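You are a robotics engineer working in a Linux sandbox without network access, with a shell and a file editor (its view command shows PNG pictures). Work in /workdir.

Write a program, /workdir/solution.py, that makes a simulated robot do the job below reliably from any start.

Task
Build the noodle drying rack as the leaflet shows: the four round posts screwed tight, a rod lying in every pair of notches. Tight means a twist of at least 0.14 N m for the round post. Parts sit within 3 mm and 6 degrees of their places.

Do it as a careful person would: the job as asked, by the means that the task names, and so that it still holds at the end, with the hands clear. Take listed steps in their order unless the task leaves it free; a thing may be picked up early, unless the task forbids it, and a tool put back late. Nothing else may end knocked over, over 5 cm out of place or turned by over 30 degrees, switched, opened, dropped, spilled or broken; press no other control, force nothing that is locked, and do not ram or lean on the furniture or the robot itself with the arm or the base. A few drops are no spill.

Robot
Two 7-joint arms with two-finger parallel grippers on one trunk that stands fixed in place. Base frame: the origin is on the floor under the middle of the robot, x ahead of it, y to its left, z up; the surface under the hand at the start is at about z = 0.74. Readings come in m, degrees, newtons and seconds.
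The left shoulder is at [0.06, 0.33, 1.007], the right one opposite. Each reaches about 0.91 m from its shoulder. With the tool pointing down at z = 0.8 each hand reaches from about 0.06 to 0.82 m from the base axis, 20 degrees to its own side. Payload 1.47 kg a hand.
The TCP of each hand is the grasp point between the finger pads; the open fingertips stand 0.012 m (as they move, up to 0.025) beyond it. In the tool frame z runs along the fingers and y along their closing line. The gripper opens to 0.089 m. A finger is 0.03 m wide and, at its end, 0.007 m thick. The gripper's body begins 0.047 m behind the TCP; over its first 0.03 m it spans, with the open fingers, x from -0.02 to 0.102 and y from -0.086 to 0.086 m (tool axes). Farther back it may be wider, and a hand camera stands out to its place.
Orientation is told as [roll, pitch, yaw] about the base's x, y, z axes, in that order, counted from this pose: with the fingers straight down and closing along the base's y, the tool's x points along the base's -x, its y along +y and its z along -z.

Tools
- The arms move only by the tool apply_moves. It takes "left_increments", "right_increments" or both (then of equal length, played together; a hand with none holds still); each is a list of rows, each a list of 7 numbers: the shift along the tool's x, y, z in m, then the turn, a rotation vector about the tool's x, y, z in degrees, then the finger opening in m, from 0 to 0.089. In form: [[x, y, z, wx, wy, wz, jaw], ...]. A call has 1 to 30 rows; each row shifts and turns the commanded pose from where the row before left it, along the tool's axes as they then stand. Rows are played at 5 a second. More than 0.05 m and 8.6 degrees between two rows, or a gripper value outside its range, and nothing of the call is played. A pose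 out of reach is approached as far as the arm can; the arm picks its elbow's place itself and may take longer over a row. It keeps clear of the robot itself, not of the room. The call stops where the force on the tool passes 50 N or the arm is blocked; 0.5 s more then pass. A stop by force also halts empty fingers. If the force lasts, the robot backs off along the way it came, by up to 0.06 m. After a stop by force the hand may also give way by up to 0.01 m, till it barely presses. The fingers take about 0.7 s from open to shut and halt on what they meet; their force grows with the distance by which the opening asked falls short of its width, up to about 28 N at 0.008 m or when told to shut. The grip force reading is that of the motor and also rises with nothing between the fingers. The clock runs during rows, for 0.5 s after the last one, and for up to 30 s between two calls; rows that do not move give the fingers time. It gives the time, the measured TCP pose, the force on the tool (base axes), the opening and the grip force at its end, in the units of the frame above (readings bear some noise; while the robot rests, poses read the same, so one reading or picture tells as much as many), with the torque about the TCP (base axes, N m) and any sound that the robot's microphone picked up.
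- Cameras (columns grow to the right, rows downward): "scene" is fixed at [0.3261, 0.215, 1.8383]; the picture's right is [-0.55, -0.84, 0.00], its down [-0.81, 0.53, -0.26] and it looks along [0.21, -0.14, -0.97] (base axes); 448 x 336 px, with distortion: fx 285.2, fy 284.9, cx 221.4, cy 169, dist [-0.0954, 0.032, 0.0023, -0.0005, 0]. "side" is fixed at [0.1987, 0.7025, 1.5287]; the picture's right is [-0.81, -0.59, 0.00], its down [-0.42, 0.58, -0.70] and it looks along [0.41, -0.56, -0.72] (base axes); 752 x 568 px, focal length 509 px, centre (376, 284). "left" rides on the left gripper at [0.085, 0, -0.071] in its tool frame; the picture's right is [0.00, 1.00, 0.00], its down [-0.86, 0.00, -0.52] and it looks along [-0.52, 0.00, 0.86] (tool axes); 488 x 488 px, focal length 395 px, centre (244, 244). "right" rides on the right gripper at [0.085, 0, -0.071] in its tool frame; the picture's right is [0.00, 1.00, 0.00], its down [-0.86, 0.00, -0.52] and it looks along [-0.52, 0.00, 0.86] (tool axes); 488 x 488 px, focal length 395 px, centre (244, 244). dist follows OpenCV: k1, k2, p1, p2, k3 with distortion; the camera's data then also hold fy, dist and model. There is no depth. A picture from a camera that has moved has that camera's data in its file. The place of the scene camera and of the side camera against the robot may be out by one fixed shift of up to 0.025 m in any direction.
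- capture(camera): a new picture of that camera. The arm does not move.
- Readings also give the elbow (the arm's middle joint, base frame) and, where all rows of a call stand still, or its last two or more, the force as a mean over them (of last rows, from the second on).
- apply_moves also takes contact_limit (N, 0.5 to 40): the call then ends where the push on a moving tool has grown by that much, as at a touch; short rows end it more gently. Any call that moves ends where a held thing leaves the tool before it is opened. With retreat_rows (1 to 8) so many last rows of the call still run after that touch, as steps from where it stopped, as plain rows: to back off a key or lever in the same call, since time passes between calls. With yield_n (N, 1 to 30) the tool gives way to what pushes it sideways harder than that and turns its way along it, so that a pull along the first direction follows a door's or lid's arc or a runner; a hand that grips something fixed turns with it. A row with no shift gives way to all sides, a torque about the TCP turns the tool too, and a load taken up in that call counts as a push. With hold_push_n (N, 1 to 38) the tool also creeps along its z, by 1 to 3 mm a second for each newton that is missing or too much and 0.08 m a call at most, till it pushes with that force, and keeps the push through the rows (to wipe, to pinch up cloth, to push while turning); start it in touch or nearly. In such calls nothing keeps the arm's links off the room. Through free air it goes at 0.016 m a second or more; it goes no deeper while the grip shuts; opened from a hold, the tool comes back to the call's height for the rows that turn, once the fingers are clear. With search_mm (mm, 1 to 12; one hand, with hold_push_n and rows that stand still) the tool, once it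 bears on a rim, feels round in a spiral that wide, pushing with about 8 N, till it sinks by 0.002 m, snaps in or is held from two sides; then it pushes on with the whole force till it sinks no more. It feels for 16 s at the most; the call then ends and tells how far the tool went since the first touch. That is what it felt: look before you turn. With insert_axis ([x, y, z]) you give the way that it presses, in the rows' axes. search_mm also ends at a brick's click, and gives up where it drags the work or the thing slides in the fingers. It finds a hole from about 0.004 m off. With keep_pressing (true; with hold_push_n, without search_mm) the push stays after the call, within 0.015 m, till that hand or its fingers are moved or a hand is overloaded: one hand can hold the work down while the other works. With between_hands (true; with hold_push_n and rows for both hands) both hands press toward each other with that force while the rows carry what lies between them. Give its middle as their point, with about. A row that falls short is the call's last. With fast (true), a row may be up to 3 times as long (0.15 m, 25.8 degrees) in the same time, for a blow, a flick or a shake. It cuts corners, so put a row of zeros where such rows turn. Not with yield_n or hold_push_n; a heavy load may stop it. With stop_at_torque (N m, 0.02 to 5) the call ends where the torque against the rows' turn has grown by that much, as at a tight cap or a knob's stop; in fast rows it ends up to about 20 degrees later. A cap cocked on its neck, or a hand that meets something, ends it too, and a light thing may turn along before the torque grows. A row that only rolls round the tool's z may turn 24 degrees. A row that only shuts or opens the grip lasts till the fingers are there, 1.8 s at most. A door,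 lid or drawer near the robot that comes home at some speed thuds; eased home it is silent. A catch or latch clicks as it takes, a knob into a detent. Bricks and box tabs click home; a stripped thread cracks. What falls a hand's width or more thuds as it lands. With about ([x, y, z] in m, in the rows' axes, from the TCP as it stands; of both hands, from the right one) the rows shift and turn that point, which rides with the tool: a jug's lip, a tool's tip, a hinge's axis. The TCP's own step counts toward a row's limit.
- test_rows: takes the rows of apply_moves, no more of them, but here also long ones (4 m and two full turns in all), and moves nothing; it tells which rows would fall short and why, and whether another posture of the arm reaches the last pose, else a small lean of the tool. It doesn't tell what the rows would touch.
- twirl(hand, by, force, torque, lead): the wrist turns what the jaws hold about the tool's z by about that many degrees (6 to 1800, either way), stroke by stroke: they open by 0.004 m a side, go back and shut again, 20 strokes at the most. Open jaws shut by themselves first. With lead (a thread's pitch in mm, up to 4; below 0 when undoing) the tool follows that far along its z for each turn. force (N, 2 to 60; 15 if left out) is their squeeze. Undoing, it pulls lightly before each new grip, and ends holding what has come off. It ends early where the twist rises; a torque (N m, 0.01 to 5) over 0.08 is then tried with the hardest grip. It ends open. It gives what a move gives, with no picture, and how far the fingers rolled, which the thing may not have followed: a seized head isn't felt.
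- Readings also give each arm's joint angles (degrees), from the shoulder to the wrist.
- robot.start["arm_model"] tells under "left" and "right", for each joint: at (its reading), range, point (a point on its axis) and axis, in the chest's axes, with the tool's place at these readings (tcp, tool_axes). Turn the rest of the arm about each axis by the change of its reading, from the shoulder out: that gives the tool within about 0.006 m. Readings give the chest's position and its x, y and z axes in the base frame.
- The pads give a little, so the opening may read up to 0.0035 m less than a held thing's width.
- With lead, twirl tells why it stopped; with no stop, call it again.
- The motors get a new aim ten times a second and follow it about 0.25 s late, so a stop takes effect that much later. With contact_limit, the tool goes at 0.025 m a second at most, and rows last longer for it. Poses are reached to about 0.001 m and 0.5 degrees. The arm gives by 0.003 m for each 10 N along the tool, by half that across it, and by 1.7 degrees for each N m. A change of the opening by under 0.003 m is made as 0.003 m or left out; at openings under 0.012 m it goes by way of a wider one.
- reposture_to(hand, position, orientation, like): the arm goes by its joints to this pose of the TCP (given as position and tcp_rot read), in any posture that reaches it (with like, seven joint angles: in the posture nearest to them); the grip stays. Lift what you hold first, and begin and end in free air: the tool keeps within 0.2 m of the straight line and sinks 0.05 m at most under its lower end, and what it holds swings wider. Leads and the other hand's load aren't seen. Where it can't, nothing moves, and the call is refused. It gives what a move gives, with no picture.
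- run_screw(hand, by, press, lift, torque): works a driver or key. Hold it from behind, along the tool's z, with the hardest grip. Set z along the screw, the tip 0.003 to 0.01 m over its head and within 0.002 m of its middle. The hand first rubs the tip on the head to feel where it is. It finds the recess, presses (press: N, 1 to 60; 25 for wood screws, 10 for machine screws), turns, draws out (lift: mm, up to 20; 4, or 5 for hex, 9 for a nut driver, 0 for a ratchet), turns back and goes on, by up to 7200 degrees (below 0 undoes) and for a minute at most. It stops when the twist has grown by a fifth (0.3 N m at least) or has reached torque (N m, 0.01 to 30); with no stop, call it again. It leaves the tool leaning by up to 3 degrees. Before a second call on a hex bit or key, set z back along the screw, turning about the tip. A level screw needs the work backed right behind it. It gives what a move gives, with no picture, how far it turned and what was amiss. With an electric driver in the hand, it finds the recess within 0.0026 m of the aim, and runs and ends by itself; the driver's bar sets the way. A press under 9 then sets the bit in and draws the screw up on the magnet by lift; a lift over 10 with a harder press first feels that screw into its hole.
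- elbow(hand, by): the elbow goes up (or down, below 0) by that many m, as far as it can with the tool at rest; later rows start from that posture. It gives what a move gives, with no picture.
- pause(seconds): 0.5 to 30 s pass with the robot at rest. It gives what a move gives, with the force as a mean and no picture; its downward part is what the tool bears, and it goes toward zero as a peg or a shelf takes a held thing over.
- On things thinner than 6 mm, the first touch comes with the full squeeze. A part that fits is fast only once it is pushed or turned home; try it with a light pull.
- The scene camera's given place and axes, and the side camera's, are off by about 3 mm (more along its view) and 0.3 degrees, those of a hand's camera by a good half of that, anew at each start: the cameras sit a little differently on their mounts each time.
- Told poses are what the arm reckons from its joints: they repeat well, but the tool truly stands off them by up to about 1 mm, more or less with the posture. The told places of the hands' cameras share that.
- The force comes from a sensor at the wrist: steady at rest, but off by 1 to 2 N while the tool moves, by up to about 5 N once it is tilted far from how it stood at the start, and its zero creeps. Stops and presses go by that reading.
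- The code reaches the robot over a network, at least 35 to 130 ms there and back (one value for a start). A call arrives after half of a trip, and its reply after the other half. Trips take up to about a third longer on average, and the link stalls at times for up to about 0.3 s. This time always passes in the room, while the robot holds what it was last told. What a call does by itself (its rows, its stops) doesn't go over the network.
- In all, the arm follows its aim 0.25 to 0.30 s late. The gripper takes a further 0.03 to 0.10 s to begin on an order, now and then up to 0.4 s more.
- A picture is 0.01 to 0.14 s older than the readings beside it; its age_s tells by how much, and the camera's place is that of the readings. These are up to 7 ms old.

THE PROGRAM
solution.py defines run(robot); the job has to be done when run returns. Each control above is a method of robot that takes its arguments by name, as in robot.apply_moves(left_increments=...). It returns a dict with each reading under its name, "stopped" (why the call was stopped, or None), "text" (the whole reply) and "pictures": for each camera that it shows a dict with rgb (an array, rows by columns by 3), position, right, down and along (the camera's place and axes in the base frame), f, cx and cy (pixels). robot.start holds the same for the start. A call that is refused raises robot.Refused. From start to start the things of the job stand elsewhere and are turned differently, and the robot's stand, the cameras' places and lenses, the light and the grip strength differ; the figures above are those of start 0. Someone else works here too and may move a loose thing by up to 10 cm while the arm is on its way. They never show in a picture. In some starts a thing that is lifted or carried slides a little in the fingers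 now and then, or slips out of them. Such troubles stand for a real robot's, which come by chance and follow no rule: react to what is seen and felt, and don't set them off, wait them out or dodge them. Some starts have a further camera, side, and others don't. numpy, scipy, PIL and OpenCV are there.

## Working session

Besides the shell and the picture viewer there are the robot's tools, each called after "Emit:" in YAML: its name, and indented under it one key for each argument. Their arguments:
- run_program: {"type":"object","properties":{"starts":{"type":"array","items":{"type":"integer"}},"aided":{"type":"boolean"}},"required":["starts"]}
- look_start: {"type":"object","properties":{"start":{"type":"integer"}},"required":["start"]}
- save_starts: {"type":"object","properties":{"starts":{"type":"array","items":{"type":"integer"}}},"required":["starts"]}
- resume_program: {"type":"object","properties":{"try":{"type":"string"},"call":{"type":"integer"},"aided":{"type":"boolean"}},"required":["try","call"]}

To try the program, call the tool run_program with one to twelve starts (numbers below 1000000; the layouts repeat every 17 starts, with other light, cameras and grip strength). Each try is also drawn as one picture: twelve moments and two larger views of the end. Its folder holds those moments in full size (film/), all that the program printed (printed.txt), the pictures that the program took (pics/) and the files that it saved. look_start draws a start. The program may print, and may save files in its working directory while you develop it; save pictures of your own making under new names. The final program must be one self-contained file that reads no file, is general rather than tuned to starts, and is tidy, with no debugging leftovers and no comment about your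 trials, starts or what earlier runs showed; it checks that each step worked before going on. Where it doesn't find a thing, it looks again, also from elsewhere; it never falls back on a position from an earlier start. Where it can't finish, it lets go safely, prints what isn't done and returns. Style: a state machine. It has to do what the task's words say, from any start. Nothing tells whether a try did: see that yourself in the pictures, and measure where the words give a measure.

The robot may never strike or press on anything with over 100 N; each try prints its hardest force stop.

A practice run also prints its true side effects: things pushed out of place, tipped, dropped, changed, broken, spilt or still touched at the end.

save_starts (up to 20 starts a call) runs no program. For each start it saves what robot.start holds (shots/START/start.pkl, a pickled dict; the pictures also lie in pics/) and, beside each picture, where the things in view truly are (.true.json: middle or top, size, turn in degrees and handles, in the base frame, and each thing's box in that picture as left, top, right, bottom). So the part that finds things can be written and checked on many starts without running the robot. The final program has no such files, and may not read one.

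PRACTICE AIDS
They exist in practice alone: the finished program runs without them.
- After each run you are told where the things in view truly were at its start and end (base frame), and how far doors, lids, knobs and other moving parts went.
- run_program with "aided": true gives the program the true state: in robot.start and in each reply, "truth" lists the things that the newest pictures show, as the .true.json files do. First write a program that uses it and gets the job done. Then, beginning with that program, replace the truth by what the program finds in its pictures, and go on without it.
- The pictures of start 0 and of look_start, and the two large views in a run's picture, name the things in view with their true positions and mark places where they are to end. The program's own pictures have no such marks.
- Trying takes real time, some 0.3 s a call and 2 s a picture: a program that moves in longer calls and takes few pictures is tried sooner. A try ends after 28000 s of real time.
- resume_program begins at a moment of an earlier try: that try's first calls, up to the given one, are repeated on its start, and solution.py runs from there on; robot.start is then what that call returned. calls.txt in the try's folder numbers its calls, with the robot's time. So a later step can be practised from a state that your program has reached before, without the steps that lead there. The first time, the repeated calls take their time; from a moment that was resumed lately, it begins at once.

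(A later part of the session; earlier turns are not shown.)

```bash
cd /workdir; cat src/e_scene.py
```

```text
# ---------------------------------------------------------------- what is where

STOCK = {RAIL: 4, ROD: 8, ROUND_POST: 4, SQUARE_POST: 4}
GOOD_FIT, FAIR_FIT = 0.45, 0.35
THREAD, PITCH = 0.0042, 0.001       # a round post slides onto its stud up to THREAD above its seat
TOLERANCE = {SQUARE_POST: 0.0027, ROUND_POST: 0.0027, RAIL: 0.0022, ROD: 0.002}
MAX_CORRECTIONS = 4


class Slot:
    """A place on the rack; `entry` is how far above it a part first meets what holds it."""

    def __init__(self, step, shape, place, entry, supports=()):
        self.step, self.shape, self.place, self.entry, self.supports = step, shape, place, entry, supports
        self.part, self.tight = None, False
        self.correction = None      # the shift that the part needs although it sits on its supports
        self.attempts, self.corrections = 0, 0

    def fill(self, part):
        self.part, self.tight, self.correction = part, False, None

    @property
    def done(self):
        return self.part is not None and self.correction is None and (self.tight or self.shape is not ROUND_POST)

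    def __str__(self):
        return f"step {self.step}, {self.shape.name} at {np.round(self.place[:3, 3], 3).tolist()} on the base"


def rack_slots():
    """The places of all parts, by the steps of the leaflet (step 1 is the base itself)."""
    slots, holders = [], [[]] * 4
    for step, shape, level in ((2, SQUARE_POST, 0.0), (5, ROUND_POST, POST + RAIL_BODY)):
        into, onto = (TENON, STUD) if shape is SQUARE_POST else (STUD - RAIL_BODY, PIN)
        posts = [Slot(step, shape, pose((x, y, level)), into, below) for (x, y), below in zip(HOLES, holders)]
        rails = [Slot(step + 1, RAIL, pose((pair[0].place[0, 3], 0.0, level + POST), turn(Z, 90) @ LYING), onto, pair)
                 for pair in (posts[:2], posts[2:])]
        rods = [Slot(step + 2, ROD, pose((0.0, y, level + POST + RAIL_BODY + ROD_RADIUS), LYING), 0.009, rails)
                for y in NOTCHES]
        slots, holders = slots + posts + rails + rods, [[post] for post in posts]
    return slots


class Ground:
    """Heights of the table, the trays and other things, taken from their colours."""

    def __init__(self, views, base, parts):
        parts = [part for part in parts if lowest(part) > (TABLE + TRAY) / 2]
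        colour = Survey(views, parts).colours((TABLE + TRAY) / 2)
        wooden = np.logical_or(*material(colour)).astype(np.uint8)
        edge = int(np.median(np.argmax(cv2.erode(wooden, np.ones((9, 1))), 0))) - 4
        self.edge = Survey.grid[max(edge, 0), 0, 0]
        on_base = outside_base(base.pose, np.dstack([Survey.grid, wooden])) < 0.006
        other = ((wooden == 0) & ~on_base & (Survey.grid[..., 0] > self.edge + 0.004)).astype(np.uint8)
        other = cv2.morphologyEx(other, cv2.MORPH_CLOSE, np.ones((3, 3)))
        count, labels = cv2.connectedComponents(cv2.morphologyEx(other, cv2.MORPH_OPEN, np.ones((21, 21))))
        laden = {labels[self.cells(part.middle)] for part in parts}
        self.heights = np.full(labels.shape, TABLE, np.float32)
        for label in range(1, count):
            patch = (labels == label).astype(np.uint8)
            corners = cv2.minAreaRect(cv2.findNonZero(patch))
            if label in laden:
                cv2.fillConvexPoly(self.heights, np.rint(cv2.boxPoints(corners)).astype(np.int32), TRAY)
            else:
                patch = cv2.morphologyEx(cv2.dilate(patch, np.ones((31, 31))) * other, cv2.MORPH_CLOSE, np.ones((13, 13)))
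                depth = cv2.distanceTransform(patch, cv2.DIST_L2, 3) * CELL
                patch = (patch > 0) & (self.heights == TABLE)
                self.heights[patch] = TABLE + np.minimum(0.02 + 1.5 * depth[patch], 0.2)
        self.room = cv2.distanceTransform((self.heights < TABLE + 0.001).astype(np.uint8), cv2.DIST_L2, 3) * CELL

    @staticmethod
    def cells(points):
        index = np.rint((np.asarray(points)[..., :2] - Survey.grid[0, 0]) / CELL).astype(int)
        return tuple(np.moveaxis(np.clip(index, 0, np.array(Survey.grid.shape[:2]) - 1), -1, 0))


def outside_base(base, points):
    """How far points lie outside the outline of the base at pose `base`."""
    return np.max(np.abs(carried(inverse(base), points)[..., :2]) - BASE_HALF, -1)


class Scene:
    """The base, the parts on it and the loose ones, kept up to date from pictures."""

    def __init__(self):
        self.base, self.ground = None, None
        self.slots, self.loose = rack_slots(), []
        self.holders = np.zeros((0, 4))      # cups, pegs and cradles on the trays, as balls
        self.mirages = []                    # matches that a closer look did not bear out

    def rack(self):
        return [self.base] + [slot.part for slot in self.slots if slot.part]

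    def others(self, *parts):
        return [part for part in self.rack() + self.loose if part not in parts]

    def missing(self, shape):
        return STOCK[shape] - sum(part.shape is shape for part in self.others())

    def height(self, points):
        on_base = outside_base(self.base.pose, points) < 0.003
        return np.maximum(self.ground.heights[Ground.cells(points)], BASE_TOP * on_base)

    def forget(self, part):
        self.loose = [other for other in self.loose if other is not part]
        for slot in self.slots:
            if slot.part is part:
                slot.fill(None)

    def obstacles(self, *but):
        return np.vstack([self.holders] + [part.balls() for part in self.others(self.base, *but)])

    def open_space(self, *but):
        """For every cell of the ground, how far around it is level and bare."""
        heights = self.height(np.dstack([Survey.grid, self.ground.heights])).astype(np.float32)
        bare = (cv2.morphologyEx(heights, cv2.MORPH_GRADIENT, np.ones((3, 3))) < 0.002) & (heights < BASE_TOP + 0.001)
        bare &= Survey.grid[..., 0] > self.ground.edge
        bare[Ground.cells(self.obstacles(*but))] = False
        return cv2.distanceTransform(bare.astype(np.uint8), cv2.DIST_L2, 3) * CELL

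    def headroom(self, tool, opening):
        """How far the hand stays above the ground."""
        corners = carried(tool, hand_corners(opening))
        return np.min(corners[:, 2] - self.height(corners))

    def clearance(self, arm, tool, opening, obstacles, load=None):
        """The smallest gap between the arm, with what it holds, and everything else; the ground may come closer."""
        gap = min(hand_gap(hand_boxes(opening), tool, obstacles), arm.forearm_gap(tool, obstacles),
                  self.headroom(tool, opening) + 0.003)
        return min(gap, self.part_clearance(Part(load.shape, tool @ load.pose), obstacles)) if load else gap

    def part_clearance(self, part, obstacles, sagging=False):
        """The smallest gap around a held part; if `sagging`, also when it slides down and tips in the fingers."""
        balls = part.balls()[::2]
        sag = sagging * (0.014 + 0.5 * length(balls[:, :2] - part.middle[:2]))
        offsets = balls[:, None, :3] - obstacles[:, :3]
        offsets[..., 2] -= np.clip(offsets[..., 2], 0.0, sag[:, None])
        gaps = length(offsets) - balls[:, 3:] - obstacles[:, 3]
        return min(gaps.min(initial=1.0), np.min(balls[:, 2] - balls[:, 3] - sag - self.height(balls[:, :3])))

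    def target(self, slot):
        """Where the slot's part belongs, going by the parts that carry it."""
        place = self.base.pose @ slot.place
        supports = [support.part for support in slot.supports if support.part]
        if not supports:
            return place
        if slot.shape is ROD:
            points = [min(carried(rail.pose, [(RAIL_BODY, 0, notch) for notch in NOTCHES]),
                          key=lambda point: length(point - place[:3, 3])) for rail in supports]
        else:
            points = [carried(post.pose, (0, 0, POST + 0.02)) for post in supports]
        shift = (np.mean(points, 0) - place[:3, 3]) * (1, 1, 0)
        if slot.shape is ROD:
            shift -= place[:3, 2] * (shift @ place[:3, 2])
        if len(points) == 2:
            place = turned(place, place[:3, 3], Z, wrapped(heading(points[1] - points[0]) - heading(place[:3, 2]), 180))
        return shifted(place, shift)

    def misplacement(self, slot, part):
        """How far the part is from the slot's place; infinite unless it sits on the slot's supports."""
        place = self.base.pose @ slot.place
        offset = part.middle - Part(slot.shape, place).middle
        if slot.shape in STANDING:      # a post cannot sink below its seat
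            offset[2] = max(offset[2] - THREAD * (slot.shape is ROUND_POST), 0.0)
        tilt = abs(wrapped(angle_between(part.pose[:3, 2], place[:3, 2]), 180))
        tilt = max(tilt, angle_between(part.pose[:3, 0], Z)) if slot.shape is RAIL else tilt
        return length(offset[:2]) if length(offset[:2]) < 0.011 and abs(offset[2]) < 0.004 and tilt < 5.0 else np.inf

    def way_home(self, slot):
        """The level shift that brings the slot's part to its target."""
        return (Part(slot.shape, self.target(slot)).middle - slot.part.middle) * (1, 1, 0)

    def measure(self, part, views, shift, spin):
        """Where a resting part is in a close look, if it is near where it was thought to be; else None."""
        spread, others = [shift, shift, 0.0007, 0.4, 0.4, spin], self.others(part)
        found = fit([part], views, others, pose(part.middle), spread)
        result = Part(part.shape, found.motion @ part.pose)
        if found.score < FAIR_FIT or not has_its_colour(result, found.score, views, others):
            return None
        for step in (-0.034, -0.017, 0.017, 0.034) if part.shape is RAIL else ():      # its teeth repeat
            rival = Part(RAIL, result.pose @ pose(step * Z))
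            if fit([rival], views, others, pose(rival.middle), spread).score > found.score + 0.04:
                return None
        return result.pose

    def locate(self, part, views, shift, tilt, least=GOOD_FIT):
        """Fits a part's pose, searching on where the match is a poor one; returns the score, or 0 if not found."""
        roll = 0.0 if part.shape in (ROUND_POST, ROD) else tilt
        vaguest = [0.002, 0.002, 0.0005, 0, 0, 12.0] if part.shape is SQUARE_POST else [0.0005, 0.0005, 0.008, 0, 0, 0]
        best, views = Fit(np.eye(4), 0.0, 0, None), from_one_camera(part, views)
        for stage, spread in enumerate(([shift] * 3 + [tilt, tilt, roll], vaguest,
                                        [1.5 * shift] * 3 + [3 * tilt, 3 * tilt, 6 * roll], [0.001] * 3 + [1.0, 1.0, roll])):
            if stage == 0 or stage == 1 and part.shape is ROD or 0.2 < best.score < 0.66:
                trial = Part(part.shape, best.motion @ part.pose)
                found = fit([trial], views, self.others(part), pose(trial.middle, trial.pose[:3, :3]), spread)
                if found.score > best.score and found.seen > 30:
                    best = found._replace(motion=found.motion @ best.motion)
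        moved = Part(part.shape, best.motion @ part.pose)
        if best.score < least or lowest(moved) < TABLE - 0.004:
            return 0.0
        if not has_its_colour(moved, best.score, views, self.others(part)):
            return 0.0
        part.pose = moved.pose
        return best.score

    def sight_rack(self, views, focus, shift=0.002, spin=0.7, within=np.inf):
        """The motion from where the rack is believed to stand to where these views show it; None if they do not."""
        found = fit(self.rack(), views, self.loose, pose(focus), [shift, shift, 0.0005, 0.0, 0.0, spin], within)
        return found.motion if found.score > FAIR_FIT else None

    def refit_rack(self, views, shift=0.002, spin=0.7):
        """Measures anew where the base stands, with everything on it; tells whether it was seen."""
        motion = self.sight_rack(views, self.base.middle, shift, spin)
        if motion is not None:
            self.move_rack(shifted(motion, (BASE_TOP - (motion @ self.base.pose)[2, 3]) * Z))
        return motion is not None

    def move_rack(self, motion):
        riders = [part for part in self.loose if outside_base(self.base.pose, part.middle) < 0.0]
        for part in self.rack() + riders:
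            part.pose = motion @ part.pose

    def find_base(self, views):
        """Looks for the base all over the table; what stands on it goes along."""
        best = Fit(None, FAIR_FIT, 0, None)
        for guess in Survey(views).candidates(BASE, RESTS[BASE][0], TABLE, 6):
            found = fit([guess], views, [], guess.pose, [0.004, 0.004, 0.0, 0.0, 0.0, 1.5])
            if found.score > best.score:
                best = found._replace(motion=found.motion @ guess.pose)
        if best.motion is None:
            return False
        self.base = self.base or Part(BASE, best.motion)
        flip = pose(rotation=turn(Z, 180 * (best.motion[:3, 0] @ self.base.pose[:3, 0] < 0)))
        self.move_rack(best.motion @ flip @ inverse(self.base.pose))
        return True

    def is_borne(self, part):
        """Whether the part rests on something: low down, on the base, or on other parts."""
        over_base = outside_base(self.base.pose, part.balls()[:, :3]).min() < 0.0
        return (lowest(part) < (BASE_TOP + 0.006 if over_base else TRAY + 0.016)
                or max(overlap(part, other) for other in self.others(part)) > -0.005)

    def find_loose(self, views, shape, floors, rests, tries):
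        """Adds the best matches for the missing parts of one shape."""
        survey, scored = Survey(views, self.others(self.base)), []
        for floor, rest in itertools.product(floors, rests):
            for guess in survey.candidates(shape, rest, floor, tries * (1 + self.missing(shape))):
                contact = max(overlap(guess, other) for other in self.others())
                if contact < 0.008 and (floor <= BASE_TOP or contact > -0.008):
                    score = self.locate(guess, views, 0.003, 1.5)
                    doubted = any(length(guess.middle - mirage.middle) < 0.008 for mirage in self.mirages)
                    if score > GOOD_FIT + 0.15 * doubted and self.is_borne(guess):
                        scored.append((score, guess))
        for _, part in sorted(scored, key=lambda entry: -entry[0]):
            if self.missing(shape) > 0 and all(overlap(part, other) < 0.005 for other in self.others()):
                self.loose.append(part)

    def take_stock(self, views):
        """Keeps the loose parts that are still in place and looks for the others, in likely places first."""
        self.loose = [part for part in self.loose if self.locate(part, views, 0.002, 1.0, FAIR_FIT + 0.04)]
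        for slot in self.slots:         # a part may have dropped right into its place
            supported = all(support.part for support in slot.supports)
            if not slot.part and supported and self.missing(slot.shape) > 0 and not self.occupants(slot):
                part = Part(slot.shape, self.target(slot))
                if self.locate(part, views, 0.0015, 0.7, GOOD_FIT + 0.05) and np.isfinite(self.misplacement(slot, part)):
                    slot.fill(part)
        on_rack = sorted({BASE_TOP + slot.place[2, 3] + 0.022 for slot in self.slots if slot.part and slot.shape is RAIL})
        stages = (([TRAY - 0.001], lambda shape: RESTS[shape][:1], 3),
                  ([TRAY - 0.004, BASE_TOP] + on_rack, RESTS.get, 3),
                  ([TRAY - 0.003, BASE_TOP], leaning_rests, 1))
        for (floors, rests, tries), shape in itertools.product(stages, STOCK):
            if self.missing(shape) > 0:
                self.find_loose(views, shape, floors, rests(shape), tries)

    def covered(self, slot):
        """Whether other parts of the rack rest on the slot's part or hide it."""
        return any(slot in other.supports or other.shape is slot.shape is ROD and other.step > slot.step
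                   for other in self.slots if other.part)

    def review(self, views):
        """Measures the topmost parts of the rack and notes which of them are gone, unseated or shifted."""
        for slot in reversed(self.slots):
            if not slot.part or self.covered(slot):
                continue
            part, before, slot.correction = slot.part, slot.part.pose, None
            if not self.locate(part, views, 0.0015, 0.7, FAIR_FIT):
                print(f"{slot}: not seen there")
                slot.fill(None)
            elif np.isinf(self.misplacement(slot, part)) and not slot.tight:
                print(f"{slot}: not seated")
                slot.fill(None)
                self.loose.append(part)
            elif TOLERANCE[slot.shape] < self.misplacement(slot, part) < np.inf and slot.corrections < MAX_CORRECTIONS:
                slot.correction = self.way_home(slot)
            elif slot.shape in STANDING:
                part.pose = before

    def occupants(self, slot):
        """The loose parts that lie where the slot's part belongs."""
        return [part for part in self.loose if overlap(part, Part(slot.shape, self.target(slot))) > -0.002]

    def note_holders(self):
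        """Remembers the cups, pegs and cradles that the parts rest in at the start."""
        for part in self.loose:
            if part.shape in (SQUARE_POST, ROUND_POST) and part.pose[2, 2] > 0.98:
                radius = 0.013 if part.shape is SQUARE_POST else 0.005
                self.holders = np.vstack([self.holders, [*part.pose[:2, 3], TRAY + 0.004, radius]])
            elif part.shape is ROD and part.pose[2, 3] > TRAY + 0.011:
                cradles = carried(part.pose, [(0, 0, -0.11), (0, 0, 0.11)]) - 0.008 * Z
                self.holders = np.vstack([self.holders, np.column_stack([cradles, (0.011, 0.011)])])
```

```bash
cd /workdir; cat src/f_plan.py
```

```text
# ---------------------------------------------------------------- planning

PAD = 0.011             # how far the fingertips reach past the line along which they hold a part
LIFT = 0.035            # the straight way up that frees a part from what holds it
SHALLOW_PAD = -0.0035   # the same for a rail that is to be tipped over an edge
TIPPING = 55.0
STROKE_STEP = 8
TILTS = (0, 8, -8, 15, -15, 22, -22, 30, -30, 38, -38, 46, -46)

# How a part is held: its width, the opening to approach with, points to hold it by (best first),
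# the steps in which the fingers can go round it, and the turns that leave it looking the same.
Handling = namedtuple("Handling", "width opening holds roll_step symmetries")
Plan = namedtuple("Plan", "arm part grip opening goal cost")


def symmetries(roll_step, flips):
    return np.array([pose(rotation=turn(X, flip) @ turn(Z, roll)) for flip in flips for roll in range(0, 360, roll_step)])


POST_HOLDS = [(0, 0, POST - 0.016), (0, 0, POST - 0.028), (0, 0, POST - 0.042)]
HANDLING = {
    SQUARE_POST: Handling(0.022, 0.037, POST_HOLDS, 90, symmetries(90, [0])),
    ROUND_POST: Handling(0.022, 0.037, POST_HOLDS, 15, symmetries(15, [0])),
    RAIL: Handling(0.022, 0.035, [(0.0125, 0, z) for z in (0, 0.034, -0.034)], 90, symmetries(360, [0, 180])),
    ROD: Handling(0.012, 0.021, [(0, 0, z) for z in (0, 0.025, -0.025, 0.05, -0.05, 0.075, -0.075)], 15,
                  symmetries(15, [0, 180]))}


def grasps(scene, part, pad=PAD):
    """Tool poses that hold the part with the fingertips clear of the ground, and a cost for each."""
    handling = HANDLING[part.shape]
    first_roll = heading(part.pose[2, :2]) + 90.0 if handling.roll_step < 90 else 0.0
    tools, costs = [], []
    for roll in range(0, 360, handling.roll_step):
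        closing = part.pose[:3, :3] @ toward(first_roll + roll)
        if abs(closing[2]) > (0.3 if handling.roll_step < 90 else 0.72):
            continue
        for tilt, (rank, hold) in itertools.product(TILTS, enumerate(handling.holds)):
            along = turn(closing, tilt) @ unit(closing * closing[2] - Z)
            tool = pose(carried(part.pose, hold) - (finger_tip(0.0) - pad) * along,
                        np.column_stack([np.cross(closing, along), closing, along]))
            back = max(0.002 - scene.headroom(tool, handling.opening), 0.0) / max(-along[2], 0.1)
            slant = abs(along @ part.pose[:3, 2])
            if (pad - back) * np.sqrt(max(1 - slant ** 2, 0.0)) + 0.015 * slant > min(pad - 0.001, 0.004) and back < 0.015:
                tools.append(shifted(tool, -back * along))
                costs.append(0.3 * rank + 30.0 * back)
    return np.reshape(tools, (-1, 4, 4)), np.array(costs)


def strain(arm, tools):
    return np.maximum(arm.effort(tools), arm.effort(shifted(tools, LIFT * Z)))


def access(scene, arm, tool, opening, obstacles):
    """The clearance of a hand that comes straight down to `tool`."""
    return min(scene.clearance(arm, shifted(tool, height * Z), opening, obstacles) for height in (0.0, 0.02, 0.05))


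def released(tool, shape):
    """The pose that lets go of a part without the lower finger sinking."""
    handling = HANDLING[shape]
    return shifted(tool, abs(tool[2, 1]) * (handling.opening - handling.width) / 2 * Z)


def plans(scene, arms, parts, goals, pad=PAD):
    """Ways to bring one of `parts` to one of the poses `goals`, roomy and easy ones first."""
    tables, totals = [], []
    for part in parts:
        tools, costs = grasps(scene, part, pad)
        apart = max(outside_base(scene.base.pose, part.balls()[:, :3]).min(), 0.0)      # the rack soon shuts in near parts
        for order, arm in enumerate(arms):
            cost = costs + strain(arm, tools) + 0.3 * order + 1.5 * apart + 25.0 * min(apart, 0.12)
            picks = tools[np.isfinite(cost)]
            places = goals @ (inverse(part.pose) @ picks)[:, None]
            total = cost[np.isfinite(cost), None] + strain(arm, places)
            tables += [(arm, part, picks, places, *index) for index in np.argwhere(np.isfinite(total))]
            totals += total[np.isfinite(total)].tolist()
    obstacles = {part: scene.obstacles(part) for part in parts}

    @functools.lru_cache(maxsize=None)
    def room_to_pick(arm, part, tool):
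        tool, opening = np.frombuffer(tool).reshape(4, 4), HANDLING[part.shape].opening
        return min(access(scene, arm, tool, opening, obstacles[part]), hand_gap(hand_boxes(opening)[10:], tool, part.balls()))

    order, tight = np.argsort(totals), []
    for index in order:
        arm, part, picks, places, pick, place = tables[index]
        opening = HANDLING[part.shape].opening
        room = room_to_pick(arm, part, picks[pick].tobytes())
        if room > 0.0005:
            room = min(room, access(scene, arm, released(places[pick, place], part.shape), opening, obstacles[part]))
            plan = Plan(arm, part, inverse(picks[pick]) @ part.pose, opening, goals[place], totals[index])
            if room > 0.003:
                yield plan
            elif room > 0.0005:
                tight.append(plan)
            if tight and totals[index] > tight[0].cost + 2.0:
                yield tight.pop(0)
    yield from tight


def resting_places(scene, part, rotation, near):
    """Poses of the part, with these axes or turned about the vertical, on bare level ground; nearest first."""
    space, places = scene.open_space(part), []
    spots = Survey.grid[::12, ::12].reshape(-1, 2)
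    for angle in range(0, 360, 30):
        axes = turn(Z, angle) @ rotation
        footprint = spots[:, None] + (part.shape.balls[:, :3] @ axes.T)[:, :2]
        room = np.minimum(space[Ground.cells(footprint)].min(1), 0.05)
        for spot, margin in zip(spots[room > 0.022], room[room > 0.022]):
            height = scene.height(np.append(spot, 0.0)) - np.min(part.shape.edges[:, 0] @ axes[2])
            places.append((length(spot - near[:2]) - 8.0 * margin, pose([*spot, height], axes)))
    return [place for _, place in sorted(places, key=lambda entry: entry[0])]


def rail_roll(rail):
    return angle_between(rail[:3, 0], Z)


def detours(scene, arms, part, goals=None):
    """Ways to lay a part on a bare spot, from where it can go to one of `goals`; a rail on its side is tipped up."""
    variants = HANDLING[part.shape].symmetries[::max(1, 90 // HANDLING[part.shape].roll_step // 2)]
    if part.shape is RAIL and rail_roll(part.pose) > 60.0:
        roll = 90.0 * round(rail_roll(part.pose) / 90.0) - TIPPING
        places = resting_places(scene, part, LYING @ turn(Z, roll), part.middle)[:400:2]
        if places:
            yield from plans(scene, arms, [part], (np.array(places)[:, None] @ variants).reshape(-1, 4, 4), SHALLOW_PAD)
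        return
    for place in resting_places(scene, part, LYING, (part.middle + scene.base.middle) / 2)[:420:7]:
        start, part.pose = part.pose, place
        useful = goals is None or next(plans(scene, arms, [part], goals), None)
        part.pose = start
        if useful:
            yield from itertools.islice(plans(scene, arms, [part], place @ variants), 2)


def come_to_rest(shape, where):
    """Where a part ends up that is let go at this pose: a rail that leans on an edge falls over."""
    if shape is not RAIL:
        return where
    corners = carried(where, RAIL.edges[:, 0])
    fall = rail_roll(where) - 90.0 * np.floor((rail_roll(where) + 10.0) / 90.0)
    return turned(where, corners[corners[:, 2].argmin()], unit(np.cross(where[:3, 0], Z)), fall)


def sag_room(scene, arm, tools, obstacles):
    """The gap that the held part keeps at these tool poses even if it slides and tips."""
    return min(scene.part_clearance(Part(arm.load.shape, tool @ arm.load.pose), obstacles, sagging=True) for tool in tools)


def route(scene, arm, goal, step):
    """Poses from here to `goal`, by the lowest way over the things in between."""
    start, obstacles = arm.aim, scene.obstacles()
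    opening = round(arm.read("width"), 3)
    wanted = min(0.015, *(scene.clearance(arm, end, opening, obstacles, arm.load) - 0.002 for end in (start, goal)))
    heights = np.arange(max(start[2, 3], goal[2, 3]), max(start[2, 3], goal[2, 3], 1.19) + 0.01, 0.025)
    best, least_lack = None, np.inf
    for height in heights if arm.load else (0.0, *heights):
        corners = [shifted(end, (height - end[2, 3]) * Z) for end in (start, goal) if height > end[2, 3] + 0.002]
        poses = arm.path([corner for corner in corners for _ in range(2)] + [goal], step, 7.5)
        poses = [arm.within_reach(tool) for tool in poses[:-1]] + [goal]
        lack = max(wanted - min(scene.clearance(arm, tool, opening, obstacles, arm.load) for tool in poses), 0.0)
        if arm.load:
            level = [tool for tool in poses if tool[2, 3] > height - 0.003]
            lack += 0.1 * max(0.003 - sag_room(scene, arm, level, obstacles), 0.0)
        if lack < least_lack - 0.0005 or lack == 0.0:
            best, least_lack = poses, lack
        if lack == 0.0:
            break
    return best


def lookout(scene, arm, slot, place, other_side):
    """The lowest safe tool pose beside the way down to `place` from which the camera sees past the held part."""
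    ahead = unit(place[:3, 0] * (1, 1, 0)) * {ROD: 0.06, RAIL: 0.03}.get(slot.shape, 0.0)
    spots = sorted((shifted(place, ahead + 0.04 * side * unit(place[:3, 1] * (1, 1, 0))) for side in (-1, 1)),
                   key=arm.stretch, reverse=other_side)
    obstacles, opening = scene.obstacles(), round(arm.read("width"), 3)
    best, best_room = None, -np.inf
    for height, spot in itertools.product(slot.entry + np.arange(0.035, 0.22, 0.01), spots):
        tools = [arm.within_reach(shifted(tool, height * Z)) for tool in (spot, place)]
        room = min(sag_room(scene, arm, tools, obstacles), *(scene.clearance(arm, tool, opening, obstacles) for tool in tools))
        if room > best_room:
            best, best_room = tools[0], room
        if room > 0.004:
            break
    return best


def strokes(scene, arm, post):
    """The tool poses of the longest easy stroke that screws the standing round post down."""
    hold, obstacles = carried(post.pose, POST_HOLDS[0]), scene.obstacles(post)
    opening, outward = HANDLING[ROUND_POST].opening, arm.bearing(hold)
    best, best_merit = [], -np.inf
    for lean in TILTS[:1] + TILTS[1::2]:
        rotation = hand_rotation(180.0 + outward, lean * toward(outward))
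        middle = pose(hold - (finger_tip(0.0) - PAD) * rotation[:, 2], rotation)

        def usable(tool):
            return np.isfinite(arm.effort(shifted(tool, 0.015 * Z))) and scene.clearance(arm, tool, opening, obstacles) > 0.003

        halves = [list(itertools.takewhile(usable, (turned(middle, hold, Z, way * angle) for angle in range(first, 101, STROKE_STEP))))
                  for way, first in ((1, 0), (-1, STROKE_STEP))]
        stroke = halves[0][::-1] + halves[1] if halves[0] else []
        if len(stroke) > 3 and len(stroke) - 0.45 * lean > best_merit:
            best, best_merit = stroke, len(stroke) - 0.45 * lean
    return best


PUSH_OPENING = 0.07
Push = namedtuple("Push", "arm tools base")


def awkwardness(scene, arms, bases):
    """For each pose of the base, how hard its top places are for the arms that have the parts at hand."""
    total = np.zeros(len(bases))
    for slot in scene.slots[10:]:
        stock = [part.middle for part in scene.loose if part.shape is slot.shape] or [scene.base.middle]
        arm = min(arms, key=lambda arm: length(arm.shoulder - np.mean(stock, 0)))
        tools, costs = grasps(scene, Part(slot.shape, scene.base.pose @ slot.place))
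        tools = bases[:, None] @ (inverse(scene.base.pose) @ tools[costs < 0.2])
        total += np.minimum(strain(arm, tools).min(1), 25.0)
    return total


def base_room(scene, base):
    """The margin that the base at this pose keeps from the table's edge, the trays and loose parts."""
    rim = carried(base, BASE.edges[:, 0])
    parts = np.vstack([part.balls() for part in scene.loose] + [[0, 0, 0, 0]])
    return min(rim[:, 0].min() - scene.ground.edge + 0.015, scene.ground.room[Ground.cells(rim)].min() - 0.012,
               np.min(outside_base(base, parts[:, :3]) - parts[:, 3]) - 0.025)


def pushes(scene, arms):
    """Ways to slide the base, with two fingertips on one side, to where the rack is easier to build."""
    base, slides = scene.base.pose, []
    room = min(base_room(scene, base) - 0.001, 0.0)
    for side, slant, distance, spin in itertools.product(range(4), (-18, -9, 0, 9, 18), np.arange(0.02, 0.13, 0.01),
                                                         (-14, -7, 0, 7, 14)):
        depth, width = np.roll(BASE_HALF, side)
        inward, along = base[:3, :3] @ toward(90 * side), base[:3, :3] @ toward(90 * side + 90)
        # where on that side a push gives this motion, for a plate that rubs evenly all over
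        offset = -(0.1 ** 2 * np.radians(spin) / distance + depth * toward(slant)[1]) / toward(slant)[0]
        steps = [turned(shifted(base, share * distance * turn(Z, slant + share * spin / 2) @ inward),
                        base[:3, 3] + share * distance * turn(Z, slant + share * spin / 2) @ inward, Z, share * spin)
                 for share in np.linspace(0.0, 1.0, 5)]
        if abs(offset) < width - 0.055 and all(base_room(scene, step) > room for step in steps[:0:-1]):
            slides.append((base[:3, 3] - depth * inward + offset * along, inward, steps, 10 * distance + 0.03 * abs(spin)))
    costs = awkwardness(scene, arms, np.array([slide[2][-1] for slide in slides] + [base]))
    costs[:-1] += [slide[3] + 5.0 for slide in slides]
    obstacles = scene.obstacles()
    for index in itertools.takewhile(lambda index: index < len(slides), np.argsort(costs)):
        contact, inward, steps, _ = slides[index]
        for lean, arm, flip in itertools.product((0, 10, 18, 25, 32, 38), arms, (0, 180)):
            rotation = hand_rotation(heading(inward) + flip, -lean * inward)
            low = max(scene.height(contact - 0.03 * inward), TABLE) + 0.006
            corner = contact - (BASE_TOP - low) * (np.tan(np.radians(lean)) * inward + Z)
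            tool = pose(corner - finger_tip(PUSH_OPENING) * rotation[:, 2] - 0.015 * (turn(np.cross(Z, inward), lean) @ inward),
                        rotation)
            tools = [shifted(tool, -0.014 * inward)] + [step @ inverse(base) @ tool for step in steps]
            if np.isfinite(strain(arm, np.array(tools))).all() and access(scene, arm, tools[0], PUSH_OPENING, obstacles) > 0.004 \
                    and all(hand_gap(hand_boxes(PUSH_OPENING), tool, obstacles) > 0.004 for tool in tools):
                yield Push(arm, tools, steps[-1])
                break
```

```bash
cd /workdir; sed -n 1,270p src/g_states.py
```

```text
# ---------------------------------------------------------------- the state machine

class State(enum.Enum):
    START = "raise the hands out of the way"
    SURVEY = "look over the table and find the parts"
    SHIFT_BASE = "slide the base to where its far places can be reached"
    CHOOSE = "take the next place in the leaflet's order and plan for it"
    APPROACH = "go over the part and look at it"
    GRASP = "take the part"
    CARRY = "bring it over its place and look at both"
    SEAT = "lower it into its place by feel"
    PUT_DOWN = "lay it on a bare spot instead"
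    ADJUST = "shift a seated part to the middle of its place"
    CHECK = "look whether it sits"
    TIGHTEN = "screw a round post down"
    INSPECT = "measure the rack after a step of the leaflet"
    RECOVER = "get clear after a move was stopped"
    FINISH = "take the hands away and report"
    DONE = "return"


SURVEY_POINTS = ((0.50, 0.46), (0.71, 0.46), (0.71, 0.26), (0.50, 0.26), (0.50, 0.06), (0.71, 0.06))
HOVER = 0.07
SLIGHTLY_WOUND, BADLY_WOUND = 22.0, 65.0
SEATING_FORCE = 8.0     # newtons
FULL_TWIST, GOOD_TWIST, LEAST_TWIST = 0.2, 0.17, 0.15       # newton metres
TURNING_GRIP, MOST_TURNS, MOST_STROKES = 0.016, 7, 80
MAX_ATTEMPTS, MAX_SURVEYS, MAX_HALTS = 10, 16, 20


class Builder:
    """Each state is the method of its name, which does its work, checks it and returns the next state."""

    def __init__(self, robot):
        self.robot = robot
        self.arms = [Arm(robot, "right"), Arm(robot, "left")]       # the one at work comes first
        self.scene = Scene()
        self.slot, self.plan, self.detour = None, None, False
        self.goal, self.sighting = None, None       # the held part's pose in its slot, and a close look's correction
        self.inspected = 1          # the last step of the leaflet that was seen to be right
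        self.surveys, self.fruitless, self.halts, self.shifts = 0, 0, 0, 0

    def run(self):
        state = State.START
        while state is not State.DONE:
            try:
                state = getattr(self, state.name.lower())()
            except Exception as trouble:        # whatever went wrong, the hand has to get clear
                print(f"stopped while trying to {state.value}: {trouble}")
                self.halts += 1
                if state is State.FINISH:
                    state = self.report()
                else:
                    state = State.RECOVER if self.halts < MAX_HALTS + 5 else State.FINISH

    # ------------------------------------------------------------ moves and looks that several states use

    @property
    def arm(self):
        return self.arms[0]

    def travel(self, goal):
        arm = self.arm
        if self.scene.ground:
            arm.follow(route(self.scene, arm, goal, 0.02 if arm.load else 0.035))
        else:
            arm.move(goal, step=0.035)

    def head_for(self, goal):
        """Travels as near as the arm gets to `goal`, or to a roomy place above it, and relaxes the arm there."""
        arm, scene = self.arm, self.scene
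        arm.jaw = arm.jaw if arm.load else JAW_OPEN
        while scene.ground and goal[2, 3] < 1.2 and scene.clearance(arm, goal, JAW_OPEN, scene.obstacles(), arm.load) < 0.045:
            goal = arm.within_reach(shifted(goal, 0.02 * Z))
        with contextlib.suppress(OutOfReach):
            self.travel(goal)
            if SLIGHTLY_WOUND < arm.winding < BADLY_WOUND:
                arm.unwind()

    def park(self):
        """Takes the hand aside and high up, where even a badly wound arm has room to relax."""
        arm = self.arm
        rotation = hand_rotation(180.0 + 20.0 * arm.side, (15.0, 0.0))
        for _ in range(2):
            self.head_for(pose(np.array([0.42, 0.5 * arm.side, 1.2]) - rotation @ CAMERA, rotation))
            if arm.winding < BADLY_WOUND or arm.pose[2, 3] < 1.1:
                break
            arm.unwind()

    def use(self, arm):
        if arm is not self.arm or arm.winding > BADLY_WOUND:
            self.park()
        if arm is not self.arm:
            self.arms.reverse()

    def snapshot_from(self, camera):
        self.head_for(self.arm.overhead(np.asarray(camera)))
        return self.arm.snapshot()

    def rack_views(self, offsets=((-1, -1), (-1, 1), (1, 1), (1, -1))):
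        top = max(part.balls()[:, 2].max() for part in self.scene.rack())
        middle = self.scene.base.middle * (1, 1, 0) + max(top + 0.32, 1.15) * Z - 0.03 * X
        return [self.arm.view(self.snapshot_from(middle + 0.064 * np.array([x, y, 0]))) for x, y in offsets]

    def calibrate(self, snapshots):
        """Finds how the camera sits on the hand, from views of the base with the hand turned three ways."""
        arm, base = self.arm, self.scene.base
        outward = arm.bearing(base.middle)
        spot = arm.shoulder + min(length((base.middle - arm.shoulder)[:2]), 0.64) * toward(outward)
        arm.move(pose([*spot[:2], 1.05], hand_rotation(180.0 + outward)), step=0.035)
        views = []
        for spin in (-120.0, 0.0, 120.0):
            arm.move(pose([*spot[:2], 0.96], hand_rotation(180.0 + outward + spin)), step=0.035)
            views.append(arm.view())
        arm.rise(0.1)
        views += [arm.view(snapshot) for snapshot in snapshots]
        found = fit([base], views, [], base.pose, [0.003, 0.003, 0, 0, 0, 1.0], mount_spread=[0.0015, 0.0015, 0.004, 0.2, 0.2, 0.2])
        if found.score > FAIR_FIT:
            arm.mount, base.pose = arm.mount @ found.mount, found.motion @ base.pose

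    def let_go(self, shape):
        """Opens the fingers and draws them back."""
        arm = self.arm
        arm.jaw, arm.load = HANDLING[shape].opening, None
        tool = released(arm.aim, shape)
        arm.play([tool] * 3)
        arm.move(arm.within_reach(tool @ pose(-0.03 * Z)), step=0.008)
        arm.rise(HOVER - 0.025)

    def lose_sight_of(self, part):
        print(f"a {part.shape.name} is not where it was seen")
        self.scene.forget(part)
        self.scene.mirages.append(part)
        return State.SURVEY

    # ------------------------------------------------------------ the states

    def start(self):
        for _ in range(2):
            self.arms.reverse()
            self.arm.jaw = JAW_OPEN
            self.arm.rise(max(1.08 - self.arm.pose[2, 3], 0.0))
            self.park()
        return State.SURVEY

    def survey(self):
        scene, first = self.scene, self.scene.ground is None
        if self.surveys == MAX_SURVEYS:
            return State.FINISH
        elsewhere = 0.05 * toward(137.0 * self.surveys) * (self.surveys > 0)
        self.surveys += 1
        snapshots = {}
        for arm in list(self.arms):
            self.use(arm)
            snapshots[arm] = [self.snapshot_from(elsewhere + (x, y * arm.side, 1.19)) for x, y in SURVEY_POINTS]

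        def views():
            return [arm.view(snapshot) for arm in self.arms for snapshot in snapshots[arm]]

        if first:
            for arm in self.arms:
                arm.balance = white_balance([picture for picture, _ in snapshots[arm]])
            if not scene.find_base(views()):
                return State.SURVEY
            for arm in list(self.arms):
                self.use(arm)
                self.calibrate(snapshots[arm])
            scene.take_stock(views())
            scene.ground = Ground(views(), scene.base, scene.loose)
            scene.note_holders()
        else:
            if not scene.refit_rack(views(), 0.004, 1.5) and not scene.find_base(views()):
                return State.SURVEY
            close_views = self.rack_views()
            scene.refit_rack(close_views)
            scene.review(close_views)
            scene.take_stock(views() + close_views)
        missing = {shape.name: scene.missing(shape) for shape in STOCK if scene.missing(shape) > 0}
        self.fruitless = self.fruitless + 1 if missing else 0
        if missing:
            print(f"not found: {missing}")
        return State.SURVEY if 0 < self.fruitless < 3 else State.SHIFT_BASE

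    def shift_base(self):
        scene = self.scene
        if self.shifts == 4 or len(scene.rack()) > 1:
            return State.CHOOSE
        for push in itertools.islice(pushes(scene, list(self.arms)), 12):
            self.use(push.arm)
            if self.arm.can_follow([shifted(push.tools[0], LIFT * Z), *push.tools]):
                break
        else:
            return State.CHOOSE
        self.shifts += 1
        arm = self.arm
        arm.jaw = PUSH_OPENING
        self.travel(arm.within_reach(shifted(push.tools[0], HOVER * Z)))
        if scene.refit_rack([arm.view()]):
            arm.move(shifted(push.tools[0], LIFT * Z))
            if not arm.feel_through(push.tools[0]):
                arm.play(arm.path(push.tools[1:], 0.005, 2.0), contact_limit=30)
                scene.move_rack(arm.pose @ inverse(push.tools[1]))
                arm.move(arm.within_reach(arm.pose @ inverse(push.tools[1]) @ push.tools[0]), step=0.005)
            arm.rise(HOVER)
        views = self.rack_views()
        return State.SHIFT_BASE if scene.find_base(views) and scene.refit_rack(views) else State.SURVEY

    def choose(self):
        scene = self.scene
        unfinished = [slot for slot in scene.slots if not slot.done]
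        step = min((slot.step for slot in unfinished), default=scene.slots[-1].step + 1)
        self.inspected = min(self.inspected, step - 1)
        if self.inspected < step - 1:
            return State.INSPECT
        if not unfinished:
            return State.FINISH
        slot = self.slot = max((slot for slot in unfinished if slot.step == step), key=lambda slot: (
            bool(slot.part or scene.occupants(slot)), length(scene.target(slot)[:3, 3] - self.arm.shoulder)))
        if slot.correction is not None:
            slot.corrections += 1
        elif slot.attempts >= MAX_ATTEMPTS:
            return State.FINISH
        else:
            slot.attempts += 1
            if slot.part:
                return State.TIGHTEN
        for self.detour, options in self.ways_to_fill(slot):
            for self.plan in itertools.islice(options, 25):
                pick, place = np.array([self.plan.part.pose, self.plan.goal]) @ inverse(self.plan.grip)
                self.use(self.plan.arm)
                if self.arm.can_follow([shifted(pick, LIFT * Z), pick, shifted(place, LIFT * Z), place]):
                    return State.APPROACH
        print(f"{slot}: no way to get a part there")
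        if slot.part:
            slot.correction, slot.corrections = None, MAX_CORRECTIONS
            return State.CHOOSE
        slot.attempts += 2
        return State.SURVEY

    def ways_to_fill(self, slot):
        """Groups of plans, each with whether it only lays a part aside; what lies in the slot is moved first."""
        scene, arms, occupants = self.scene, list(self.arms), self.scene.occupants(slot)
        if slot.part:
            yield False, plans(scene, arms, [slot.part], shifted(slot.part.pose, slot.correction)[None])
            return
        goals = scene.target(slot) @ HANDLING[slot.shape].symmetries
        parts = [part for part in occupants or scene.loose if part.shape is slot.shape]
        if len(occupants) <= 1:
            yield False, plans(scene, arms, parts, goals)
        for part in occupants or parts:
            yield True, detours(scene, arms, part, None if occupants else goals)

    def approach(self):
        arm, scene, part = self.arm, self.scene, self.plan.part
        if part.shape is ROD:       # its ends, and the second rail, are out of sight from close by
            if not scene.refit_rack(self.rack_views([(0, 0)])):
                return State.SURVEY
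            where = scene.measure(part, [arm.view(self.snapshot_from(part.middle + 0.33 * Z - 0.02 * X))], 0.003, 0.7)
            if where is None:
                return self.lose_sight_of(part)
            part.pose = where
        arm.jaw = self.plan.opening
        self.travel(arm.within_reach(shifted(part.pose @ inverse(self.plan.grip), HOVER * Z)))
        return State.GRASP if self.follow_with_eye(part, 0.003) else self.lose_sight_of(part)

    def follow_with_eye(self, part, shift):
        where = self.scene.measure(part, [self.arm.view()], shift, 2.5)
        if where is not None:
```

```bash
cd /workdir; sed -n 270,530p src/g_states.py
```

```text
        if where is not None:
            lengthwise = (where[:3, 3] - part.pose[:3, 3]) @ where[:3, 2] if part.shape is ROD else 0.0
            part.pose = shifted(where, -lengthwise * where[:3, 2])
        return where is not None

    def grasp(self):
        arm, part, grip = self.arm, self.plan.part, self.plan.grip
        pick = part.pose @ inverse(grip)
        if arm.feel_through(arm.within_reach(shifted(pick, (HOVER - 0.015) * Z)), shifted(pick, LIFT * Z), pick):
            if arm.pose[2, 3] - pick[2, 3] > 0.004:
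                raise Halted("the fingers met something on the way down")
            arm.rise(0.0015)
        if not self.follow_with_eye(part, 0.0015):
            arm.rise(HOVER)
            return self.lose_sight_of(part)
        aside = (part.pose @ inverse(grip) - arm.pose)[:3, 3] @ arm.pose[:3, 1]
        if abs(aside) > 0.001:
            arm.move(arm.aim @ pose(aside * Y))
        arm.set_jaw(0.0)
        if not self.grips(part):
            arm.set_jaw(self.plan.opening)
            raise Halted("the fingers did not close on the part")
        if part is self.slot.part:
            return State.ADJUST
        self.scene.forget(part)
        arm.load = Part(part.shape, inverse(arm.pose) @ part.pose)
        arm.rise(LIFT)
        return State.PUT_DOWN if self.detour else State.CARRY

    def grips(self, part):
        return abs(self.arm.read("width") - HANDLING[part.shape].width) < 0.0045

    def adjust(self):
        arm, slot = self.arm, self.slot
        start, lifted = arm.pose, shifted(arm.aim, 0.0015 * (slot.shape is ROD) * Z)
        arm.feel_through(lifted, shifted(lifted, slot.correction), step=0.002)
        slot.part.pose, slot.correction = shifted(slot.part.pose, (arm.pose - start)[:3, 3] * (1, 1, 0)), None
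        self.let_go(slot.shape)
        return State.CHECK

    def carry(self):
        arm, scene, slot = self.arm, self.scene, self.slot
        goals = scene.target(slot) @ HANDLING[slot.shape].symmetries
        self.goal = goals[nearest(goals, self.plan.goal)]
        self.use(arm)
        self.travel(lookout(scene, arm, slot, self.goal @ inverse(arm.load.pose), slot.attempts % 2 == 0))
        view = arm.view()
        self.sighting = scene.sight_rack([view], self.goal[:3, 3], spin=0.5, within=0.12 if slot.shape in STANDING else 0.2)
        if self.sighting is None:
            print("the rack is not where it was")
            views = self.rack_views()
            return self.try_again() if scene.find_base(views) and scene.refit_rack(views) else self.set_aside()
        if slot.shape is ROD:       # a rod that has tipped in the fingers is levelled by the rails
            lengthwise = (self.sighting @ self.goal - self.goal)[:3, 3] @ self.goal[:3, 2]
            self.sighting = shifted(self.sighting, -lengthwise * self.goal[:3, 2])
        elif self.load_has_slid(view) and not self.can_set_down(self.goal):
            return self.set_aside()
        return State.SEAT

    def load_has_slid(self, view):
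        """Measures how the part sits in the fingers; tells whether it has slid or tipped there."""
        arm = self.arm
        view.in_hand = view.in_hand[:1]
        held, grip = Part(arm.load.shape, arm.pose @ arm.load.pose), arm.pose @ pose((finger_tip(0.0) - PAD) * Z)
        best = firm = fit([held], [view], [], grip, [0.001, 0.0007, 0.001, 0.5, 1.0, 0.5])
        for tip, play, margin in ((0, 1.0, 0.03), (0, 4.0, 0.08), *((tip, 4.0, 0.1) for tip in (9, -9, 18, -18, 27, -27))):
            guess = shifted(turned(np.eye(4), grip[:3, 3], grip[:3, 1], tip), -0.004 * Z)
            found = fit([Part(held.shape, guess @ held.pose)], [view], [], grip, [0.004, 0.0007, 0.004, 0.5, play, 0.5])
            sunk = (found.motion @ guess @ grip - grip)[2, 3] < 0.0005
            if sunk and found.score > max(best.score + 0.01, firm.score + margin):
                best = found._replace(motion=found.motion @ guess)
            if play > 1.0 and best.score > 0.6:
                break
        if best.score > FAIR_FIT:
            arm.load.pose = inverse(arm.pose) @ best.motion @ held.pose
        return best is not firm

    def can_set_down(self, goal):
        """Whether the hand can bring its load to the pose `goal` and open there."""
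        arm, scene, shape = self.arm, self.scene, self.arm.load.shape
        tool = goal @ inverse(arm.load.pose)
        return (np.isfinite(strain(arm, tool))
                and access(scene, arm, released(tool, shape), HANDLING[shape].opening, scene.obstacles()) > 0.0005)

    def seat(self):
        arm, slot = self.arm, self.slot
        rest = THREAD if slot.shape is ROUND_POST else 0.0
        goal = shifted(self.sighting @ self.goal, rest * Z)
        place, depth = goal @ inverse(arm.load.pose), slot.entry - rest
        allowed = depth + 0.013 if slot.shape is ROD else min(depth / 2, 0.006)     # a rod may hang low in the fingers

        def gap():
            return (arm.pose @ arm.load.pose - goal)[2, 3]

        top = max((arm.aim - place)[2, 3], depth + 0.02)
        way = [arm.within_reach(shifted(place, height * Z)) for height in (top, *np.linspace(top, depth + 0.006, 4))]
        if not arm.feel_through(*way, force=SEATING_FORCE, step=0.005):
            arm.feel_through(shifted(place, -0.006 * Z), force=SEATING_FORCE, step=0.002)
        if self.grips(slot) and allowed < gap() < depth + 0.004:
            arm.play([arm.aim] * 5, hold_push_n=SEATING_FORCE, search_mm=4, insert_axis=(-arm.pose[2, :3]).tolist())
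        if not self.grips(slot):
            raise Halted("the fingers lost their hold")
        if gap() > allowed:
            print(f"{slot}: it does not go in")
            arm.rise(LIFT)
            return self.try_again()
        slot.fill(Part(slot.shape, shifted(self.goal, rest * Z)))
        self.let_go(slot.shape)
        return State.CHECK

    def try_again(self):
        self.slot.attempts += 1
        if self.detour or self.slot.attempts % 4 == 0 or self.halts >= MAX_HALTS:
            return self.set_aside()
        return State.CARRY

    def set_aside(self):
        """Plans to put the held part on a bare spot, a new one after each halt, or else back where it was."""
        arm = self.arm
        held, goal = Part(arm.load.shape, arm.pose @ arm.load.pose), self.plan.part.pose
        places = filter(self.can_set_down, resting_places(self.scene, held, self.plan.goal[:3, :3], held.middle))
        for place in itertools.islice(places, 3 * self.halts, 3 * self.halts + 60, 4):
            tool = place @ inverse(arm.load.pose)
            if arm.can_follow([shifted(tool, LIFT * Z), tool]):
                goal = place
                break
        self.plan, self.detour = self.plan._replace(goal=goal), True
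        return State.PUT_DOWN

    def put_down(self):
        arm = self.arm
        tool = self.plan.goal @ inverse(arm.load.pose)
        self.travel(arm.within_reach(shifted(tool, LIFT * Z)))
        if not arm.feel_through(shifted(tool, 0.006 * Z)):
            arm.feel_through(shifted(tool, -0.003 * Z), force=TOUCH - 1.0, step=0.001)
        part = Part(arm.load.shape, come_to_rest(arm.load.shape, arm.pose @ arm.load.pose))
        self.scene.loose.append(part)
        self.let_go(part.shape)
        views = [arm.view(self.snapshot_from(part.middle * (1, 1, 0) + (-0.03, aside, 1.19))) for aside in (-0.08, 0.08)]
        return State.CHOOSE if self.scene.locate(part, views, 0.004, 1.5) else self.lose_sight_of(part)

    def check(self):
        slot = self.slot
        where = self.scene.measure(slot.part, [self.arm.view()], 0.002, 1.0)
        if where is None or self.scene.misplacement(slot, Part(slot.shape, where)) > TOLERANCE[slot.shape] + 0.002:
            return State.INSPECT
        return State.CHOOSE

    def tighten(self):
        scene, slot = self.scene, self.slot
        ways = {arm: strokes(scene, arm, slot.part) for arm in self.arms}
        self.use(max(ways, key=lambda arm: len(ways[arm]) * (1 + (arm is self.arm))))
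        arm, stroke, opening = self.arm, ways[self.arm], HANDLING[ROUND_POST].opening
        if not stroke:
            return State.SURVEY
        arm.jaw = opening
        self.travel(arm.within_reach(shifted(stroke[len(stroke) // 2], HOVER * Z)))
        where = scene.measure(slot.part, [arm.view()], 0.002, 0.0)
        if where is None:
            return State.SURVEY
        axis = Part(ROUND_POST, where).middle
        aside = (axis - slot.part.middle) * (1, 1, 0)
        stroke = [shifted(tool, aside - (THREAD / 2 + PITCH * STROKE_STEP * k / 360) * Z) for k, tool in enumerate(stroke)]
        if arm.feel_through(*[arm.within_reach(shifted(stroke[len(stroke) // 2], height * Z)) for height in (0.05, 0.03, 0.0)]):
            raise Halted("the fingers met something on the way down")
        turns, wanted = 0.0, GOOD_TWIST
        for _ in range(MOST_STROKES):
            arm.follow(stroke[nearest(stroke, arm.pose)::-1])
            arm.set_jaw(TURNING_GRIP)
            stopped = arm.play(stroke[1:], stop_at_torque=0.14)
            gripping = arm.twist(axis)
            arm.set_jaw(opening)
            turns += STROKE_STEP * nearest(stroke, arm.pose) / 360
            if gripping - arm.twist(axis) > 0.06 or turns > THREAD / PITCH + (-0.4 if stopped else 0.8):
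                slot.tight = self.final_twist(stroke, axis) > wanted
                wanted = max(wanted - 0.01, LEAST_TWIST)
            if slot.tight or turns > MOST_TURNS:
                break
        if slot.tight:
            slot.part.pose = shifted(slot.part.pose, (scene.target(slot) - slot.part.pose)[2, 3] * Z)
        else:
            print(f"{slot}: it does not get tight")
            slot.attempts += 2
        self.let_go(ROUND_POST)
        return State.CHECK if slot.tight else State.INSPECT

    def final_twist(self, stroke, axis):
        """Turns the post on in small steps, with the hardest grip; returns the largest twist that it took."""
        arm = self.arm
        reached = nearest(stroke, arm.pose)
        first = max(min(reached, len(stroke) - 7), 0)

        def twist_at(angle):
            tool = turned(stroke[first], axis, Z, -angle)
            arm.play(arm.path([tool], 0.01, 7.5) + [tool] * 3)
            return arm.twist(axis)

        arm.follow(stroke[first:reached + 1][::-1])
        unloaded, twists = twist_at(0), {}
        arm.set_jaw(0.0)
        for angle in range(3, min(48, STROKE_STEP * (len(stroke) - first - 1)) + 1, 3):
            twists[angle] = twist_at(angle)
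            if twists[angle] - unloaded > FULL_TWIST:
                break
        arm.set_jaw(HANDLING[ROUND_POST].opening)
        peak = max(twists, key=twists.get)
        return twists[peak] - twist_at(peak)        # the sensor's zero changes with the posture

    def inspect(self):
        scene, count = self.scene, len(self.scene.others())
        views = self.rack_views()
        if not scene.refit_rack(views):
            return State.SURVEY
        scene.review(views)
        self.inspected = min((slot.step - 1 for slot in scene.slots if not slot.done), default=scene.slots[-1].step)
        return State.CHOOSE if len(scene.others()) == count else State.SURVEY

    def recover(self):
        arm = self.arm
        arm.play([arm.aim] * 2)
        if arm.load and arm.read("width") < HANDLING[arm.load.shape].width - 0.005:
            print(f"a {arm.load.shape.name} slipped out of the fingers")
            arm.load = None
        if not arm.load and arm.jaw < 0.02:
            arm.set_jaw(arm.read("width") + 0.015)
        arm.rise(0.03 if arm.load else HOVER)
        if not arm.load:
            return State.SURVEY if self.halts < MAX_HALTS else State.FINISH
        self.use(arm)
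        return self.try_again()

    def finish(self):
        arm = self.arm
        if arm.load:        # it is lowered until it rests on something
            with contextlib.suppress(OutOfReach):
                arm.feel_through(shifted(arm.aim, (TABLE - arm.aim[2, 3]) * Z))
            self.let_go(arm.load.shape)
        self.park()
        return self.report()

    def report(self):
        faults = []
        for slot in self.scene.slots:
            if not slot.part:
                faults.append(f"{slot} is missing")
            elif self.scene.misplacement(slot, slot.part) > 0.003:
                faults.append(f"{slot} is out of its place")
            elif slot.shape is ROUND_POST and not slot.tight:
                faults.append(f"{slot} is not tight")
        print("\n".join(f"not done: {fault}" for fault in faults) or "the rack is built")
        return State.DONE


def run(robot):
    Builder(robot).run()
```

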